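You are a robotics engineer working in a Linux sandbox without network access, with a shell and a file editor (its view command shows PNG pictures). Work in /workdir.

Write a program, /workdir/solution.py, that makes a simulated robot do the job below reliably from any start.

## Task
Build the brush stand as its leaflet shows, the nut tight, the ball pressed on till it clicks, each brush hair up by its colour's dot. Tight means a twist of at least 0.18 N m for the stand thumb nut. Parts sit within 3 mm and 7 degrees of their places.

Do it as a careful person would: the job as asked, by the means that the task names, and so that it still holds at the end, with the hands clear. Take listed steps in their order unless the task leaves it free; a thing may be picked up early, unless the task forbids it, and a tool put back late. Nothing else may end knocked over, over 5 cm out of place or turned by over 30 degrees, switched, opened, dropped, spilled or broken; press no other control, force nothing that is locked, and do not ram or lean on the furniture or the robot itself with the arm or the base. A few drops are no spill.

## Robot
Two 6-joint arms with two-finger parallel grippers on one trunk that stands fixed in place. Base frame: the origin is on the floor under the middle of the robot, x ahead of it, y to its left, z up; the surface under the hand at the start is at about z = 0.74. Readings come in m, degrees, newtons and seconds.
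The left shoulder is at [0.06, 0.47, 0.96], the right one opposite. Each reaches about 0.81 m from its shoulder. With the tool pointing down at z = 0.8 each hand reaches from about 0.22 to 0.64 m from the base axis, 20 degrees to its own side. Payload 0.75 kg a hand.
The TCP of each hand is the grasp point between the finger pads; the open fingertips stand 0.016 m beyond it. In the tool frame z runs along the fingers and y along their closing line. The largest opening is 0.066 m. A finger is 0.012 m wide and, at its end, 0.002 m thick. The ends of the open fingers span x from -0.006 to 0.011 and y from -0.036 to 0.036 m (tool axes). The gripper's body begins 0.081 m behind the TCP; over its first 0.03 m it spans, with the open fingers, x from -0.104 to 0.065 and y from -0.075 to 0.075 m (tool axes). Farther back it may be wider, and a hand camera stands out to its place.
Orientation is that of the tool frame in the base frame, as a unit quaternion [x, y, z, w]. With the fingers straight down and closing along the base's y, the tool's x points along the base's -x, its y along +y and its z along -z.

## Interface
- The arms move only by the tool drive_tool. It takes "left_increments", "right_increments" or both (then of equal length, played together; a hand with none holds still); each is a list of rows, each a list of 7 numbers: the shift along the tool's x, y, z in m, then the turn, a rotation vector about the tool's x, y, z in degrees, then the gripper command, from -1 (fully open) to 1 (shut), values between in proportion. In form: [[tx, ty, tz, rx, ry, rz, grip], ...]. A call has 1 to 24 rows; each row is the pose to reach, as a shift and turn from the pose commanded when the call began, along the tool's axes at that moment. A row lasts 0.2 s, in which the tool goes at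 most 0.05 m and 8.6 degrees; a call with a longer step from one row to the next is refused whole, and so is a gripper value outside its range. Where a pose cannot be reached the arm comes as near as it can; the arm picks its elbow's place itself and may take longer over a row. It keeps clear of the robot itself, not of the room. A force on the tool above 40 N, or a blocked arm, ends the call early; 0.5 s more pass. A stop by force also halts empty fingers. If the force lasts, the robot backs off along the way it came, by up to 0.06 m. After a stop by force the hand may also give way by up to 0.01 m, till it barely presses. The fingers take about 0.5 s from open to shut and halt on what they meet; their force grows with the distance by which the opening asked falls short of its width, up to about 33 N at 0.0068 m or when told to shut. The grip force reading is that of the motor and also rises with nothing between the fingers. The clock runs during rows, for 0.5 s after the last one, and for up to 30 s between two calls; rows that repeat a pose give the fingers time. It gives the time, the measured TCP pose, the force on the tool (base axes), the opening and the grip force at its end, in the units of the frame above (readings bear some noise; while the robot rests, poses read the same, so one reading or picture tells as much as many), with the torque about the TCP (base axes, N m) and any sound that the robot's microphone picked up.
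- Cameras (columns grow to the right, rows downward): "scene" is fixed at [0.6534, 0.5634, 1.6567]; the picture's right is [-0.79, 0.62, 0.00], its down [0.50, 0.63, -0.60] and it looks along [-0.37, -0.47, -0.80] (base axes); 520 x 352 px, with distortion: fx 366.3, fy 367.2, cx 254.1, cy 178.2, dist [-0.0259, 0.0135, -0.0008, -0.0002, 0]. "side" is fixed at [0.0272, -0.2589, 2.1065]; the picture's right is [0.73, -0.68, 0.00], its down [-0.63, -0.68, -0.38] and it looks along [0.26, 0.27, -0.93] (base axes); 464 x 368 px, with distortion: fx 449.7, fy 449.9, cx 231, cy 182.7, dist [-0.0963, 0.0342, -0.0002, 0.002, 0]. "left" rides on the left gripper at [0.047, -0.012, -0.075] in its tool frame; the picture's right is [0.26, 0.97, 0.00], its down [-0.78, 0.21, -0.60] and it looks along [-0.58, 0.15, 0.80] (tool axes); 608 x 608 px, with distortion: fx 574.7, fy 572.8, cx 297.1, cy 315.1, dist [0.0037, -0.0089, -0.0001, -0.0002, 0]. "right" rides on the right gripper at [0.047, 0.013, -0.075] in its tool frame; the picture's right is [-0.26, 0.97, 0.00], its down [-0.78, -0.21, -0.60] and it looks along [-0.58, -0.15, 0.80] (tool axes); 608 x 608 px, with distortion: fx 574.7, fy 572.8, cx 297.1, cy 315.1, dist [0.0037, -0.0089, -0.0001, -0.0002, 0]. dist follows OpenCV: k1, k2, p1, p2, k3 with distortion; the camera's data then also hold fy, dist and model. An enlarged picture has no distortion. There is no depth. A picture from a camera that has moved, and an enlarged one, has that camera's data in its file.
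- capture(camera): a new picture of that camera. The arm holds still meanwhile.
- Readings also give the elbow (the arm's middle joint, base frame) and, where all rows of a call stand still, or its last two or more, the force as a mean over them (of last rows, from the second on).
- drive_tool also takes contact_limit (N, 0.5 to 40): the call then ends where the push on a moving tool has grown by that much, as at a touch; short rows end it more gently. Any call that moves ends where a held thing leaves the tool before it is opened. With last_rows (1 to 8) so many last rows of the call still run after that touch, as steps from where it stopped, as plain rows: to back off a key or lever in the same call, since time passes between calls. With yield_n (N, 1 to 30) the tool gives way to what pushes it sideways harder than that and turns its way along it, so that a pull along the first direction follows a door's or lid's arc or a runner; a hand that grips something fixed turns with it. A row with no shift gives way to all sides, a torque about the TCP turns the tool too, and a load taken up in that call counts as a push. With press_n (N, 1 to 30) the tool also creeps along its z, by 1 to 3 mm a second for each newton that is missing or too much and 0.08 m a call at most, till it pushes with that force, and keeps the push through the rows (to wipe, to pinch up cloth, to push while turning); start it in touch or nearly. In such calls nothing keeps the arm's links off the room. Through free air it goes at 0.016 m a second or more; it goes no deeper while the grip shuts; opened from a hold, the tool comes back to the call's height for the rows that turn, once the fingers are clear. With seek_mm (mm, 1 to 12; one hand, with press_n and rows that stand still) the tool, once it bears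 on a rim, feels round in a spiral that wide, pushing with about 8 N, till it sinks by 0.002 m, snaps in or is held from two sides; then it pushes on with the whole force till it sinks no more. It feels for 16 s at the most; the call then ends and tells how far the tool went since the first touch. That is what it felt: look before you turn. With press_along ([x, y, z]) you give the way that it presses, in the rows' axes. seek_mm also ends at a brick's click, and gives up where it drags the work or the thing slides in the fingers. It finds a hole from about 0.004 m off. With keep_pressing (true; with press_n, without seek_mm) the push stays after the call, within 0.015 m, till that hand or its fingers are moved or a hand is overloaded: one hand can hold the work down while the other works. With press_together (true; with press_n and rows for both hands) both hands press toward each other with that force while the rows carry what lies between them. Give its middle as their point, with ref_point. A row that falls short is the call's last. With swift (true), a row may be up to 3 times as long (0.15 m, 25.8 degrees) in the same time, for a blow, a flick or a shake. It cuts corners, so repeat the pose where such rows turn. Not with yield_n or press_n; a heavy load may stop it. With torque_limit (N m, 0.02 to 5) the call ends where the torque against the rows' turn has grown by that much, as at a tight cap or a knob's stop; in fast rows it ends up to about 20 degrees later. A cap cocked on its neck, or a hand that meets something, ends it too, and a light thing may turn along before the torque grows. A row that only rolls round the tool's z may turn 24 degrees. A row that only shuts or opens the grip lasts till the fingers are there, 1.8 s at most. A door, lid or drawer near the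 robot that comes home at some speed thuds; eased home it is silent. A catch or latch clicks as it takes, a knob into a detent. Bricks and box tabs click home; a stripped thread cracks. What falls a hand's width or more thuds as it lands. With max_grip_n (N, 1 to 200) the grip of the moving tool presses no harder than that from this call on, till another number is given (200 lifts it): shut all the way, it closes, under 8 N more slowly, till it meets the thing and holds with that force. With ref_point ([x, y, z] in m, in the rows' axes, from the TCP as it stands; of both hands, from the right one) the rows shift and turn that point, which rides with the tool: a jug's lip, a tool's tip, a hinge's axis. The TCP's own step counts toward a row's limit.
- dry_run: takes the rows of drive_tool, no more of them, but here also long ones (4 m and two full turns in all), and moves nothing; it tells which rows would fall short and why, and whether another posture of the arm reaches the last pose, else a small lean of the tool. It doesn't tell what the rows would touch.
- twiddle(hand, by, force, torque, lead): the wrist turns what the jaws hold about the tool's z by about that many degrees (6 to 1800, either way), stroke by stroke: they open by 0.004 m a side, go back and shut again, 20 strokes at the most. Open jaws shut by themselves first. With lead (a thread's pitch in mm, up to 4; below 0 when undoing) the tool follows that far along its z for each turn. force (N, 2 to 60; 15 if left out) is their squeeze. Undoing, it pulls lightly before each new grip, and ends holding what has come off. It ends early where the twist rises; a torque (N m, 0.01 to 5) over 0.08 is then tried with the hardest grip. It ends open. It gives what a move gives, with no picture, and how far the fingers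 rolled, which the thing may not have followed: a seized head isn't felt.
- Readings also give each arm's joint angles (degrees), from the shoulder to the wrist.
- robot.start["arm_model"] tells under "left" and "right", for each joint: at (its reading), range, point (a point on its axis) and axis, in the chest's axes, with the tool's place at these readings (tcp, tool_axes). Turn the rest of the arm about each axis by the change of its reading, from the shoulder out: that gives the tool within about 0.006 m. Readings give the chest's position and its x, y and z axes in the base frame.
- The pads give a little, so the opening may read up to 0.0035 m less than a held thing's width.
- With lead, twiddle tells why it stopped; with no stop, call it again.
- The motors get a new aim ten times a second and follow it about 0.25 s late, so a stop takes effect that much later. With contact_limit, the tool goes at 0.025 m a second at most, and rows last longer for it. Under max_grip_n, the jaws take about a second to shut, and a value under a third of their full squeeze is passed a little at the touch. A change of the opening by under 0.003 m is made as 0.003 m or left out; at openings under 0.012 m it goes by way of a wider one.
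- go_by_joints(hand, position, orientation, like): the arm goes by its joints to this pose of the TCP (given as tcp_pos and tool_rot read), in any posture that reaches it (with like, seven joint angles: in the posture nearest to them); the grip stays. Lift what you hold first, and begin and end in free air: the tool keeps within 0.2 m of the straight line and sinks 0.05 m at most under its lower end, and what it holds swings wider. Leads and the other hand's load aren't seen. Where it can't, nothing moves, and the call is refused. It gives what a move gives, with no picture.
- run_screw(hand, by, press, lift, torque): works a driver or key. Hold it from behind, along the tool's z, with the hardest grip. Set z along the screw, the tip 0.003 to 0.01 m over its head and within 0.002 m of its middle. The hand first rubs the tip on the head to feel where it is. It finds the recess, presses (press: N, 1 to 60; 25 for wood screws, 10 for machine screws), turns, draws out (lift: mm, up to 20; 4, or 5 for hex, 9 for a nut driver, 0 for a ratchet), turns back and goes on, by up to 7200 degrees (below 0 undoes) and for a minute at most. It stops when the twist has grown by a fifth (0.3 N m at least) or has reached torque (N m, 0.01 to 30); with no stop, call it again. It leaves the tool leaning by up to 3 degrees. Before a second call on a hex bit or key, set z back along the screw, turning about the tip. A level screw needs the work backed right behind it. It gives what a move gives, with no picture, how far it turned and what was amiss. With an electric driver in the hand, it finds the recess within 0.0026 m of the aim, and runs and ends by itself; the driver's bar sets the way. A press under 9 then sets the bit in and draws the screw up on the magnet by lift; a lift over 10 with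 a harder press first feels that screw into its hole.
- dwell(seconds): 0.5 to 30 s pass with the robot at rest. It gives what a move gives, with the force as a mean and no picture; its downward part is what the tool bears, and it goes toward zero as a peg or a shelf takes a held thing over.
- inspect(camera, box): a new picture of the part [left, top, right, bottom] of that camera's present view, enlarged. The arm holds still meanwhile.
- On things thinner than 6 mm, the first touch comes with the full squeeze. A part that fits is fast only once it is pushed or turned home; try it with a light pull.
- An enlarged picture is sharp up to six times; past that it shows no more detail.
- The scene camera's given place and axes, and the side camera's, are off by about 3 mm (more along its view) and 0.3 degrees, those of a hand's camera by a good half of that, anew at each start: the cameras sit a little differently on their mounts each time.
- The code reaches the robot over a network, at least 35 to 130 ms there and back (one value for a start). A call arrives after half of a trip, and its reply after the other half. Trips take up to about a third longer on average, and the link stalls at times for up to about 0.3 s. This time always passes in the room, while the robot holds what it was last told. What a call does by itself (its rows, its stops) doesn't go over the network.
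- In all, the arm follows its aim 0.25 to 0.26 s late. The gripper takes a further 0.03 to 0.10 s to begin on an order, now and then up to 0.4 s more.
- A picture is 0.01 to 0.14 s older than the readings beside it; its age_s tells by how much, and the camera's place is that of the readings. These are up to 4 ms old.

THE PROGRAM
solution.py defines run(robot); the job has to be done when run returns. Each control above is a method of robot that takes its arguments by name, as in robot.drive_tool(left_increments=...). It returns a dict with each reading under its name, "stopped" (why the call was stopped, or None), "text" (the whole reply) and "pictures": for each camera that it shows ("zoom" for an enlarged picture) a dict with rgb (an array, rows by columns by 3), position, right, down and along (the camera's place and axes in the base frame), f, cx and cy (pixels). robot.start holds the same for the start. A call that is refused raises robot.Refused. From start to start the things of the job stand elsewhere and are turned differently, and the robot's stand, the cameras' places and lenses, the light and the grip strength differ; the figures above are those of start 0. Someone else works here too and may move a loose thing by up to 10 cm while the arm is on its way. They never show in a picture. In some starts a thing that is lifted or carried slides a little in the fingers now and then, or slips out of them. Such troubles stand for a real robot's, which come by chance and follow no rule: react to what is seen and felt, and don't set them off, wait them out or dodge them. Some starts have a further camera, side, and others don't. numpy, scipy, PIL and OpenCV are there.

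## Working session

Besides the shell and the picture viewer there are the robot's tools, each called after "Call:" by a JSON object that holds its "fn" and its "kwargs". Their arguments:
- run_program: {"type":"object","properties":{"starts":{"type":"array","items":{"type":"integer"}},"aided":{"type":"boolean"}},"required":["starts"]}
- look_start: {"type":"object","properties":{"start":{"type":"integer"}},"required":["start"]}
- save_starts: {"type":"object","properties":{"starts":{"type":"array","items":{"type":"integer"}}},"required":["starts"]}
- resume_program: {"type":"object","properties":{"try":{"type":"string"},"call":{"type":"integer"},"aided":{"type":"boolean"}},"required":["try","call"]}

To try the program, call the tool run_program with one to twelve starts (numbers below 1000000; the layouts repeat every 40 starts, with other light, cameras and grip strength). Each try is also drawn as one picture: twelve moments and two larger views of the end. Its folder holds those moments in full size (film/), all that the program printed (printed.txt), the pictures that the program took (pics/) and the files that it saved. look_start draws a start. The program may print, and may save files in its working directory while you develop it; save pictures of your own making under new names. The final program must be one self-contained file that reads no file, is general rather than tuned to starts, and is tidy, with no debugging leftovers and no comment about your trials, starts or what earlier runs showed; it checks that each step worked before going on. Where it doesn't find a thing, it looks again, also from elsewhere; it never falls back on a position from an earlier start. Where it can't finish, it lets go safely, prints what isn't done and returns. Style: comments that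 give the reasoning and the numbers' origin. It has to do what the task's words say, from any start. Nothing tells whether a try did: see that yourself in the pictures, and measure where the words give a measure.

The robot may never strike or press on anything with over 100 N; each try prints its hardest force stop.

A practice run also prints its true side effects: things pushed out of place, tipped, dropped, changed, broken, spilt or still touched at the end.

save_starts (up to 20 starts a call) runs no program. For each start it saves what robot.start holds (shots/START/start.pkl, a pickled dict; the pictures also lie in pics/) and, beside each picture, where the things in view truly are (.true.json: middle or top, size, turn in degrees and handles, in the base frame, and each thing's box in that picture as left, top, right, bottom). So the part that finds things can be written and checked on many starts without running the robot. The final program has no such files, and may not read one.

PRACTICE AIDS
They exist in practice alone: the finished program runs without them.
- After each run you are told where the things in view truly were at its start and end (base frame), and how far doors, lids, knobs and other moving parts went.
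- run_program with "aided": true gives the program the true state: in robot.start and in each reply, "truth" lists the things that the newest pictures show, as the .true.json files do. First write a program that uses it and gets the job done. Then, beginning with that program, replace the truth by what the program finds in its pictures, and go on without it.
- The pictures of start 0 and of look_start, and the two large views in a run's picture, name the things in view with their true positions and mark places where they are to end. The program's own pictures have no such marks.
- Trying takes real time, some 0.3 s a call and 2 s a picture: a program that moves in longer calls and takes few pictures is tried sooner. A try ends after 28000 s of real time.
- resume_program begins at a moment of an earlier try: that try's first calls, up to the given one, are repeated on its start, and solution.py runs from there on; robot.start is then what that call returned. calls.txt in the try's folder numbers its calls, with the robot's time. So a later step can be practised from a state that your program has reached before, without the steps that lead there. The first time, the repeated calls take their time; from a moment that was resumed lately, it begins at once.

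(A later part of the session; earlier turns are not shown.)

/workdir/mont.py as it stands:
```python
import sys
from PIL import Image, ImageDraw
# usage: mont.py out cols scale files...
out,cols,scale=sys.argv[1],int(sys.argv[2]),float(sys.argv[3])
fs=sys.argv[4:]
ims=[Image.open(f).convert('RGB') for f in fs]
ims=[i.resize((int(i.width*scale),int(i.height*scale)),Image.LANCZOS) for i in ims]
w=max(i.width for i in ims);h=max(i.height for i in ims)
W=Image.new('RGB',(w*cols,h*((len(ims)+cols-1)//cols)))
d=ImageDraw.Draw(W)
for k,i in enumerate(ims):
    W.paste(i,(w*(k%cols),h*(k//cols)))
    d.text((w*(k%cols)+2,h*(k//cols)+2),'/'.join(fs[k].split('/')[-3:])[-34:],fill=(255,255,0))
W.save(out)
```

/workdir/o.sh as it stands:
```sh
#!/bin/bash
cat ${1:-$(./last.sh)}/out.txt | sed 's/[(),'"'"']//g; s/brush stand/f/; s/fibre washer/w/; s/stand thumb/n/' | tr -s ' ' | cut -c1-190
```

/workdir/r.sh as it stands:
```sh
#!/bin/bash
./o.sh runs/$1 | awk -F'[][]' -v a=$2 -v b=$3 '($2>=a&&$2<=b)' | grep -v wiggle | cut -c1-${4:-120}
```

```bash
cd /workdir && cat dev/t_dbg.py; ./r.sh 046_start127 1027 1900 | cut -c1-160 | grep -v "home_in\|DONE recover" | sed -n 1,400p | awk 'NR>60' | head -150
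```

```text
_N=[0]
def show(v,shape,fr,text='',others=()):
    im=v.rgb.copy()
    for c in cv2.findContours(v.free,1,1)[0]: cv2.polylines(im,[c],True,(0,160,255),1)
    if shape is not None and fr is not None:
        P,px,n=v.outline(shape,fr,others)
        if len(px):
            o,c=edge_offsets(v,px,n,2)
            for u,oo,cc in zip(px,o,c): cv2.circle(im,(int(u[0]*16),int(u[1]*16)),28,(0,255,0) if cc>0 and abs(oo)<1 else (255,0,255),-1,cv2.LINE_AA,4)
    text='%d %s'%(v.call,text)
    cv2.putText(im,text,(8,30),0,1,(0,0,0),5);cv2.putText(im,text,(8,30),0,1,(255,255,0),2)
    cv2.imwrite('dbg_%04d_%s.jpg'%(v.call,text.split()[1]),cv2.resize(im,(608,608))[...,::-1],[1,80])
def state(job):
    return dict(n=Log.n,foot=job.foot.frame,job={k:getattr(job,k) for k in('board','tight','clicked','foot_doubtful')},fix=[(t.name,t.shape.half*2,t.frame,t.close,t.paint) for t in job.fixtures],
        parts=[dict(frame=p.frame,fitted=p.fitted,close=p.close,doubtful=p.doubtful,taken=p.taken) for p in job.parts],
        arms=[dict({k:getattr(a,k) for k in('errors','mount','mount_doubt','gains','grip','in_hand','command','aim','trend','command_known','heard_snap','joints','reported','opening')},load=a.load and job.parts.index(a.load)) for a in job.arms])
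def set_state(job,st):
    job.foot.frame=st['foot']; job.fixtures=[Thing(n,Block(s),f,c,p) for n,s,f,c,p in st['fix']]; job.__dict__.update(st['job'])
    for p,s in zip(job.parts,st['parts']): p.__dict__.update(s)
    for a,s in zip(job.arms,st['arms']):
        a.__dict__.update(s); a.set_errors(a.errors); a.load=None if s['load'] is None else job.parts[s['load']]
def restore(robot,run,n):
    """the job as it was on entering the first traced method at call n of that run"""
    log=pickle.load(open('/workdir/runs/%s/log.pkl'%run,'rb'))
    robot.start=dict(robot.start,**{k:log[0][2][k] for k in('chest position','arm_model')}); 
    robot.start['pictures']={c:dict(p,rgb=np.zeros((608,608,3),np.uint8)) for c,p in log[0][2]['pictures'].items()}
    robot.log[0]=('start',{},robot.strip(robot.start))
    job=Job(robot); set_state(job,[l[1]['state'] for l in log if l[0]=='note' and l[1].get('state',{}).get('n')==n][0]); return job
_F=[]; _fit=Fit.__init__
def _f(s,shape,guess,views,doubt,others=(),**k): _fit(s,shape,guess,views,doubt,others,**k); s.args=(shape,views,others); _F.append(s)
Fit.__init__=_f
_view=View.__init__
def _v(s,p,a): _view(s,p,a); s.call=Log.n
View.__init__=_v
_T={}
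def vs_truth(job,p,frame):
    for l in job.robot.log[-12:]:
        for t in l[2].get('truth') or (): _T[t['name']]=t
    t=[t for k,t in _T.items() if p.name.replace(' brush','-handled') in k]; f=_T.get('brush stand foot')
    if frame is None: return 'None'
    own='lean %.0f'%(between(frame[:3,2],Z)/DEG)+(' yaw %.1f'%(wrap(heading(frame[:,0]),90*DEG)/DEG) if p.keyed else '')
    if not t or not f: return own+' at %s'%((apply(frame,p.shape.middle)-job.foot.frame[:3,3])*1e3).round().astype(int).tolist()
    o=(job.foot.frame[:3,3]-f['centre'])*(1,1,0)
    return 'err %s %s/T%s'%(((apply(frame,p.shape.middle)-o-t[0]['centre'])*1e3).round(1).tolist(),own,t[0]['tilt'])+(',%.0f'%wrap(t[0]['yaw'],90) if p.keyed else '')
def trace(cls,name,after=None,note=True):
    old=getattr(cls,name)
    def new(s,*a,**k):
        if note: s.robot.note(name=name,args=[getattr(x,'name',None) or getattr(getattr(x,'part',None),'name',None) or getattr(x,'side',None) or ([v.call for v in x] if isinstance(x,list) and isinstance(x[0],View) else None) for x in a],state=state(s))
        _F.clear(); t=time.process_time(); n=Log.n; before=[x.in_hand for x in getattr(s,'arms',())]
        try: r=old(s,*a,**k)
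        except (Trouble,ValueError,cv2.error) as e:
            if not isinstance(e,Trouble) and not hasattr(e,'told'):
                import traceback; say('EXCEPTION',traceback.format_exc()[-600:])
            if not hasattr(e,'told'):
                e.told=1; say('TROUBLE in',name,':',e,[round(f.support,2) for f in _F[-3:]])
                if _F and name in('measure','watch','stand_shift'):
                    f=max(_F,key=lambda f:f.hits); [show(v,f.args[0],f.frame,'BAD '+name,f.args[2]) for v in f.args[1]]
            raise
        if after: after(s,r,*a,**k,cpu=time.process_time()-t,n=Log.n-n,before=before)
        return r
    setattr(cls,name,new)
def _the(frame): return [f for f in _F if np.allclose(f.frame[:3,:3],frame[:3,:3],atol=1e-9)][-1]
def _m(s,r,part,views,*a,**k):
    f=_the(part.frame); say('  measure %.2f/%d'%(f.support,f.count),vs_truth(s,part,f.frame),'h %.1f'%((f.frame-s.place_of(part))[2,3]*1e3)); [show(v,part.shape,f.frame,'measure %.2f'%f.support,f.args[2]) for v in views[-1-(views[0].arm is not views[-1].arm):]]
def _w(s,r,arm,views,before,**k):
    f=_the(arm.load.frame); d=difference(arm.in_hand,before[s.arms.index(arm)])
    say('  watch %.2f/%d'%(f.support,f.count),'SLID' if f is not _F[0] else '',(d[:3]*1e3).round(1),(d[3:]/DEG).round(1),vs_truth(s,arm.load,f.frame)); [show(v,arm.load.shape,f.frame,'watch %.2f'%f.support,f.args[2]) for v in views]
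def _s(s,r,view,**k): f=_F[-1]; say('  stand %.2f/%d'%(f.support,f.count),(r*1e3).round(1))
def _c(s,r,part,cpu,n,**k):
    if n: f=_F[-1] if not r else _the(part.frame); say(' confirm',part.name,r,'%.2f'%f.support,vs_truth(s,part,f.frame),'cpu %.0f'%cpu); [show(v,part.shape,f.frame,'confirm',f.args[2]) for v in f.args[1]]
def _p(s,r,part,cpu,**k):
    if r is None: return say('NO PLAN',part.name,'cpu %.0f'%cpu)
    if len(r)==1: return say('PLAN LAST RESORT',part.name,r[0].arm.side,'askew %.2f strain %.1f crowd %.1f cpu %.0f'%(r[0].hold[2,1],r[0].strain,r[0].crowding,cpu))
    a,b=r; say('PLAN',part.name,a.arm.side,'slant',a.grip.slant,'shallow'*a.grip.shallow,'floor %.0f'%(a.grip.floor*1e3)*(a.grip.floor!=part.floor),'strain %.1f %.1f crowd %.1f %.1f'%(a.strain,b.strain,a.crowding,b.crowding),'' if norm((b.frame-s.place_of(part))[:2,3])<.005 else 'HALT %s lean %.0f'%(b.frame[:2,3].round(3),between(b.frame[:3,2],Z)/DEG),'cpu %.0f'%cpu)
def _find(s,r,parts,views,*a,cpu,**k): say('FIND cpu %.0f'%cpu,'missing',[p.name for p in parts if p.frame is None],[(p.name,vs_truth(s,p,p.frame)) for p in parts if len(parts)==1])
trace(Job,'measure',_m); trace(Job,'watch',_w); trace(Job,'stand_shift',_s); trace(Job,'confirm',_c); trace(Job,'plan',_p); trace(Job,'find',_find)
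trace(Job,'pick',lambda s,r,st,**k: say('  picked %.1f'%(st.arm.opening*1e3),[l[2][st.arm.side+'_finger_force'] for l in s.robot.log[-1:]]))
trace(Job,'lower',lambda s,r,arm,h,n,**k: say('  lower',r,n,'calls','%.1f'%(((arm.tool@arm.in_hand)[2,3]-h)*1e3),(difference(arm.tool@arm.in_hand,s.place_of(arm.load))[:2]*1e3).round(1)))
trace(Job,'stroke',lambda s,r,*a,**k: say('  stroke %.2f'%r),False)
trace(Arm,'home_in',lambda s,r,g,t,n,**k: say('  home_in',n//2,(difference(g,s.tool@s.in_hand)[:3]*1e3).round(1)),False)
trace(Arm,'wiggle',lambda s,r,*a,**k: say('  wiggle'),False)
trace(Arm,'travel',None,False)
trace(Job,'locate_stand',lambda s,r,**k: say(' locate_stand %.2f'%_F[-1].support,s.foot.frame[:2,3]*1e3))
trace(Job,'survey',lambda s,r,**k: say('survey',s.foot.frame[:2,3]*1e3))
trace(Job,'locate_stand',lambda s,r,**k: say('holes',[vs_truth(s,p,p.frame) for p in(s.sockets,s.guide)],'%.1f'%(heading(s.foot.frame[:,0])/DEG)))
for _n in('fit','tighten','true_up','press_ball','recover','take_stock','review'): trace(Job,_n,lambda s,r,*a,_n=_n,**k: say('DONE',_n,*[p.name for p in a[:1]]))
for _n in('place','approach','locate','hover','let_go','post_watcher','stance_at','put_down'): trace(Job,_n)
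trace(Job,'hole_shift',lambda s,r,*a,**k: say('  hole %.2f'%_F[-1].support,(r*1e3).round(1)))
[1227] stand 0.62/385 [-0.1 -0.1 -0.6]
[1235] watch 0.88/152 [ 0.1 0.7 -0.3] [-0.2 -0. 0.2] err [0.6 -0.2 -1.4] lean 0/T179
[1235] stand 0.61/378 [-0.1 -0.1 -0.7]
[1243] lower True 8 calls -2.6 [ 0.5 -0.7]
[1247] measure 0.91/187 err [0.3 -0.8 -1.2] lean 1/T179 h -1.2
[1247] DONE fit yellow brush
[1261] locate_stand 0.66 [514.43 -4.35]
[1261] holes [err [0.0 0.0 0.5] lean 0 yaw -2.6/T0-3 err [0.0 0.0 1.0] lean 0 yaw -2.0/T0-2] -1.2
[1268] DONE review
[1275] confirm white brush True 0.89 err [1.6 -0.6 -1.1] lean 0/T180 cpu 2
[1275] NO PLAN white brush cpu 0
[1275] PLAN white brush right slant 45 strain 0.3 0.0 crowd 0.0 0.5 cpu 0
[1275] PLAN white brush right slant 55 strain 0.4 0.3 crowd 0.0 0.8 cpu 2
[1275] PLAN white brush right slant 65 strain 0.4 0.4 crowd 0.0 0.7 cpu 1
[1275] NO PLAN white brush cpu 0
[1275] NO PLAN white brush cpu 0
[1275] PLAN white brush right slant 78 strain 0.3 0.6 crowd 0.0 0.2 cpu 1
[1280] measure 0.89/72 err [1.2 -4.0 -1.0] lean 0/T180 h -1.0
[1283] measure 0.83/132 err [1.2 -5.1 -1.3] lean 0/T180 h -1.3
[1286] picked 8.8 [28.3]
[1292] watch 0.98/131 SLID [-1.9 0.4 4.4] [ 0.1 -0.3 -0.2] err [0.4 -1.3 -0.9] lean 0/T180
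[1292] hole 1.00 [0.3 0.8 0. ]
[1298] watch 0.95/139 [-0.2 -0.1 0.7] [ 0. -0.1 -0. ] err [0.7 -1.3 -1.1] lean 0/T180
[1298] hole 1.00 [0.3 0.8 0. ]
[1310] lower False 12 calls 4.1 [ -98.1 -129.3]
[1314] measure 0.51/201 err [-0.4 -2.9 -6.6] lean 1/T172 h -46.6
[1321] measure 0.98/81 err [0.2 -0.6 -0.0] lean 1/T179 h -0.0
[1324] measure 0.99/169 err [0.2 -0.4 -0.1] lean 1/T179 h -0.1
[1327] picked 8.8 [27.7]
[1332] watch 0.94/124 [ 0.8 -0.1 -1.2] [ 0.1 0.8 -0.1] err [2.0 -1.0 -0.2] lean 0/T179
[1332] hole 1.00 [ 2.4 -1.9 -0. ]
[1342] watch 0.93/137 [-0. 0.1 -0. ] [-0. -0. 0.] err [1.7 -1.0 0.3] lean 0/T179
[1342] hole 1.00 [ 1.9 -1.6 -0. ]
[1349] lower False 7 calls 33.6 [-122.3 -264.9]
[1352] watch 0.95/126 [ 0.2 0.5 -0.1] [-0.1 0.2 0.2] err [1.3 -1.1 0.0] lean 0/T179
[1352] hole 1.00 [ 2. -1.6 0. ]
[1362] watch 0.94/136 [ 0.2 -0.5 -0.5] [ 0.1 0.2 -0.2] err [1.7 -0.7 -0.1] lean 0/T180
[1362] hole 1.00 [ 2. -1.6 -0. ]
[1369] lower False 7 calls 33.2 [-121. -265.4]
[1372] watch 0.97/122 [-0.1 -0.4 -0. ] [ 0.1 -0.1 -0.2] err [2.1 -1.2 -0.7] lean 1/T180
[1372] hole 1.00 [ 2.1 -1.7 -0. ]
[1386] watch 0.91/138 [-0.2 -0.5 0.5] [ 0.1 -0.2 -0.2] err [1.6 -0.7 -0.6] lean 0/T180
[1386] hole 1.00 [ 2. -1.6 -0. ]
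[1393] lower False 7 calls 33.0 [-121. -264.2]
[1394] TROUBLE in place : the red brush sticks on its way down []
[1404] watch 0.98/114 [-0.2 0.3 0.1] [-0.1 -0.1 0.2] err [0.2 1.0 -0.9] lean 1/T179
[1404] stand 0.53/310 [-0.7 0.7 -0.9]
[1412] watch 0.93/135 [-0.2 0.3 0.3] [-0.1 0. 0.1] err [-0.4 0.6 -0.3] lean 1/T179
[1412] stand 0.56/306 [-0.4 0.8 -1. ]
[1421] lower True 9 calls -0.2 [-0.5 1.6]
[1425] measure 0.96/194 err [0.4 0.6 -1.1] lean 2/T178 h -1.0
[1435] confirm red brush True 0.96 err [-0.1 -0.5 1.6] lean 2/T178 cpu 2
[1438] measure 0.90/84 err [0.6 2.2 1.7] lean 2/T178 h 1.8
[1441] measure 0.92/169 err [0.6 2.0 1.7] lean 2/T178 h 1.8
[1444] picked 8.8 [28.4]
[1449] watch 1.00/118 [ 0.6 0. -1. ] [ 0.1 0. -0.1] err [1.6 0.8 2.0] lean 0/T180
[1449] hole 1.00 [ 2.2 -1.6 -0. ]
[1463] watch 0.95/133 [ 0.5 0.9 -0.8] [-0.2 0.1 0.4] err [1.4 0.1 1.9] lean 0/T179
[1463] hole 0.97 [ 2.3 -1.6 -0. ]
[1477] watch 0.99/136 [ 0.1 -0.3 -0. ] [ 0.1 -0. -0.2] err [1.4 0.1 1.7] lean 0/T180
[1477] hole 0.97 [ 2.2 -1.6 -0. ]
[1484] lower False 7 calls 34.7 [-120. -262.5]
[1487] watch 1.00/124 [ 1. 0.1 -1.8] [-0. 1. 0.] err [2.1 -0.1 0.7] lean 1/T179
[1487] hole 1.00 [ 2.2 -1.6 -0. ]
[1497] watch 0.99/135 [ 0.1 -0.2 -0. ] [ 0.1 0. -0.1] err [2.0 -0.5 0.9] lean 0/T180
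[1497] hole 0.97 [ 2.2 -1.5 -0. ]
[1504] lower False 7 calls 33.9 [-121.3 -263.2]
[1507] watch 0.97/128 [ 1. 0.6 -1.4] [-0.1 0.8 0.2] err [1.2 0.2 0.2] lean 1/T179
[1507] hole 1.00 [ 2.3 -1.7 -0. ]
[1517] watch 0.97/135 [ 0. -0.2 -0.2] [ 0. 0. -0.1] err [1.6 -1.0 -0.4] lean 0/T180
[1517] hole 0.95 [ 2.3 -1.7 -0. ]
[1524] lower False 7 calls 32.9 [-121.1 -264.1]
[1525] TROUBLE in place : the red brush sticks on its way down []
[1535] watch 0.93/114 [ 0.3 0.2 -0.4] [-0.1 0.4 0.1] err [-0.4 0.2 -0.9] lean 2/T178
[1535] stand 0.58/317 [-1. 0.4 -0.5]
[1541] watch 0.97/134 [ 0.2 -0.1 -0.2] [ 0. 0.1 -0.1] err [-0.1 0.4 -0.6] lean 2/T178
[1541] stand 0.60/312 [-1. 0.3 -0.5]
[1549] lower True 8 calls -1.7 [-0.8 -0.4]
[1553] measure 0.96/190 err [0.4 0.6 -0.6] lean 2/T178 h -0.5
[1563] confirm white brush True 0.75 err [1.8 -0.6 -1.1] lean 0/T180 cpu 2
[1563] NO PLAN white brush cpu 0
[1563] PLAN white brush right slant 45 strain 0.3 0.0 crowd 0.0 0.5 cpu 0
[1563] PLAN white brush right slant 55 strain 0.4 0.3 crowd 0.0 0.8 cpu 2
[1563] PLAN white brush right slant 65 strain 0.4 0.4 crowd 0.0 0.7 cpu 1
[1563] NO PLAN white brush cpu 0
[1563] PLAN white brush right slant 78 strain 0.3 0.6 crowd 0.0 0.2 cpu 1
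[1571] confirm red brush True 0.97 err [0.1 -0.0 1.7] lean 2/T178 cpu 2
[1576] measure 0.97/78 err [1.5 2.5 2.0] lean 2/T178 h 2.1
[1579] measure 0.94/163 err [1.5 2.3 2.0] lean 2/T178 h 2.1
[1582] picked 8.8 [28.2]
[1588] watch 1.00/124 [ 0.6 -0.2 -1.1] [ 0.1 -0.3 -0.3] err [1.7 -1.2 2.7] lean 0/T180
[1588] hole 1.00 [ 0.4 -0.3 0. ]
[1594] watch 0.93/138 [ 0.3 -0. -0.1] [ 0. -0.3 -0. ] err [1.0 -0.5 1.7] lean 0/T180
[1594] hole 0.84 [ 0.4 -0.3 0. ]
[1599] lower True 5 calls -0.6 [-123.5 -209. ]
[1603] measure 1.00/201 err [1.5 -0.9 0.0] lean 2/T178 h -46.9
[1616] confirm white brush True 0.73 err [1.6 0.0 -0.7] lean 0/T180 cpu 3
[1616] PLAN white brush right slant 78 strain 0.3 0.6 crowd 0.0 0.2 cpu 1
[1621] measure 0.92/72 err [1.8 -0.8 -0.4] lean 0/T180 h -47.4
[1624] measure 0.83/145 err [1.5 -1.3 -0.5] lean 0/T180 h -47.5
[1627] picked 8.8 [28.3]
[1631] watch 0.88/114 [-0. -0.5 0.3] [ 0.1 -0.3 -0.4] err [-0.2 -1.0 -0.2] lean 1/T179
[1631] stand 0.65/330 [-0.7 0.3 -0.9]
[1639] watch 0.88/131 [-0.1 0.5 0.6] [-0. -0.2 0.2] err [0.3 -1.2 -0.3] lean 0/T180
[1639] stand 0.68/325 [-0.7 0.3 -1. ]
[1647] lower True 8 calls -1.8 [-0.1 1. ]
[1651] measure 0.89/132 err [0.1 -0.3 -0.7] lean 1/T179 h -0.7
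[1651] DONE fit white brush
[1667] locate_stand 0.59 [514.53 -4.24]
[1667] holes [err [0.0 -1.0 0.5] lean 0 yaw -2.4/T0-3 err [0.0 0.0 1.0] lean 0 yaw -1.7/T0-2] -1.2
[1674] DONE review
[1681] confirm red brush True 0.99 err [1.6 -0.5 0.8] lean 2/T178 cpu 2
[1681] PLAN red brush right slant 65 strain 0.4 0.4 crowd 0.0 0.1 cpu 1
[1684] measure 0.74/78 err [0.9 -0.2 0.0] lean 2/T178 h -46.9
[1687] measure 0.75/165 err [0.9 -0.1 -0.1] lean 2/T178 h -47.0
[1690] picked 8.8 [27.7]
[1695] watch 1.00/112 [-0.3 -0.4 0.3] [ 0.1 -0.2 -0.2] err [0.1 1.0 0.2] lean 1/T180
[1695] stand 0.58/315 [-0.3 0.6 -0.8]
[1701] watch 0.93/134 [ 0. 0.2 -0.1] [-0. 0.1 0.1] err [0.5 0.4 0.4] lean 0/T180
[1701] stand 0.58/313 [-0.3 0.6 -0.8]
[1709] lower True 8 calls -1.6 [-0.3 0.3]
[1713] measure 0.96/193 err [-0.1 1.0 -0.3] lean 1/T178 h -0.3
[1713] DONE fit red brush
[1723] confirm orange brush True 0.43 err [-0.6 -1.9 -3.9] lean 2/T172 cpu 2
[1723] PLAN orange brush right slant 78 strain 0.3 0.4 crowd 0.0 1.0 cpu 3
[1728] TROUBLE in measure : the orange brush is not where it should be [0.18 0.21]
[1741] confirm orange brush True 0.44 err [1.3 -1.6 -3.8] lean 4/T172 cpu 2
[1741] PLAN orange brush right slant 78 strain 0.4 0.4 crowd 0.0 1.0 cpu 3
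[1747] TROUBLE in measure : the orange brush is not where it should be [0.19 0.1]
[1791] FIND cpu 2 missing [] [orange brush err [0.8 -1.3 -1.8] lean 8/T172]
[1791] DONE take_stock
[1791] PLAN orange brush right slant 65 strain 0.4 0.4 crowd 0.0 1.5 cpu 3
[1795] measure 0.62/70 err [-0.8 -0.5 -7.5] lean 8/T172 h -46.7
[1795] TROUBLE in approach : the orange brush has been moved [0.62 0.62]
[1810] locate_stand 0.66 [514.56 -4.2 ]
[1810] holes [err [0.0 -1.0 0.5] lean 0 yaw -2.5/T0-3 err [0.0 0.0 1.0] lean 0 yaw -1.5/T0-2] -1.2
[1817] DONE review
[1825] confirm orange brush True 0.97 err [0.9 -1.1 0.8] lean 8/T172 cpu 2
[1825] PLAN orange brush right slant 65 strain 0.4 0.4 crowd 0.0 1.4 cpu 3
[1828] measure 0.52/70 err [-0.1 2.2 -7.7] lean 8/T172 h -46.9
[1828] TROUBLE in approach : the orange brush has been moved [0.52 0.52]
[1838] confirm orange brush True 0.95 err [1.1 -1.2 0.8] lean 8/T172 cpu 1
[1838] PLAN orange brush right slant 55 strain 0.3 0.3 crowd 0.0 1.8 cpu 3
[1842] measure 0.51/70 err [-0.7 1.1 -7.7] lean 8/T172 h -46.9
[1842] TROUBLE in approach : the orange brush has been moved [0.51 0.51]
[1885] FIND cpu 2 missing [] [orange brush err [0.6 -1.2 -0.8] lean 8/T172]
[1885] DONE take_stock
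[1885] PLAN orange brush right slant 55 strain 0.4 0.3 crowd 0.0 1.8 cpu 3
[1889] measure 0.63/72 err [0.6 2.0 -8.0] lean 8/T172 h -47.1
[1889] TROUBLE in approach : the orange brush has been moved [0.63 0.63]
```

```bash
cd /workdir && ls runs/046_start127 | grep -E "dbg_(129|13[0-9])" | tr '\n' ' '; python mont.py /tmp/m.png 3 0.85 runs/046_start127/dbg_{1297,1298,1313,1314,1341,1342}_*.jpg; grep -n "rack" src/f_kit.py src/g_finding.py | head -30
```

```text
dbg_1291_watch.jpg dbg_1292_watch.jpg dbg_1297_watch.jpg dbg_1298_watch.jpg dbg_1313_measure.jpg dbg_1314_measure.jpg dbg_1321_measure.jpg dbg_1324_measure.jpg dbg_1331_watch.jpg dbg_1332_watch.jpg dbg_1341_watch.jpg dbg_1342_watch.jpg dbg_1351_watch.jpg dbg_1352_watch.jpg dbg_1361_watch.jpg dbg_1362_watch.jpg dbg_1371_watch.jpg dbg_1372_watch.jpg dbg_1385_watch.jpg dbg_1386_watch.jpg src/f_kit.py:108:    blocks = [("far rack", (30, 210, 35), (30, -255)), ("near rack", (30, 210, 35), (-60, -255)),
src/f_kit.py:115:def rack_hole_shape():
src/f_kit.py:119:def rack_holes(board):
src/f_kit.py:123:def in_rack(part, frame):
```

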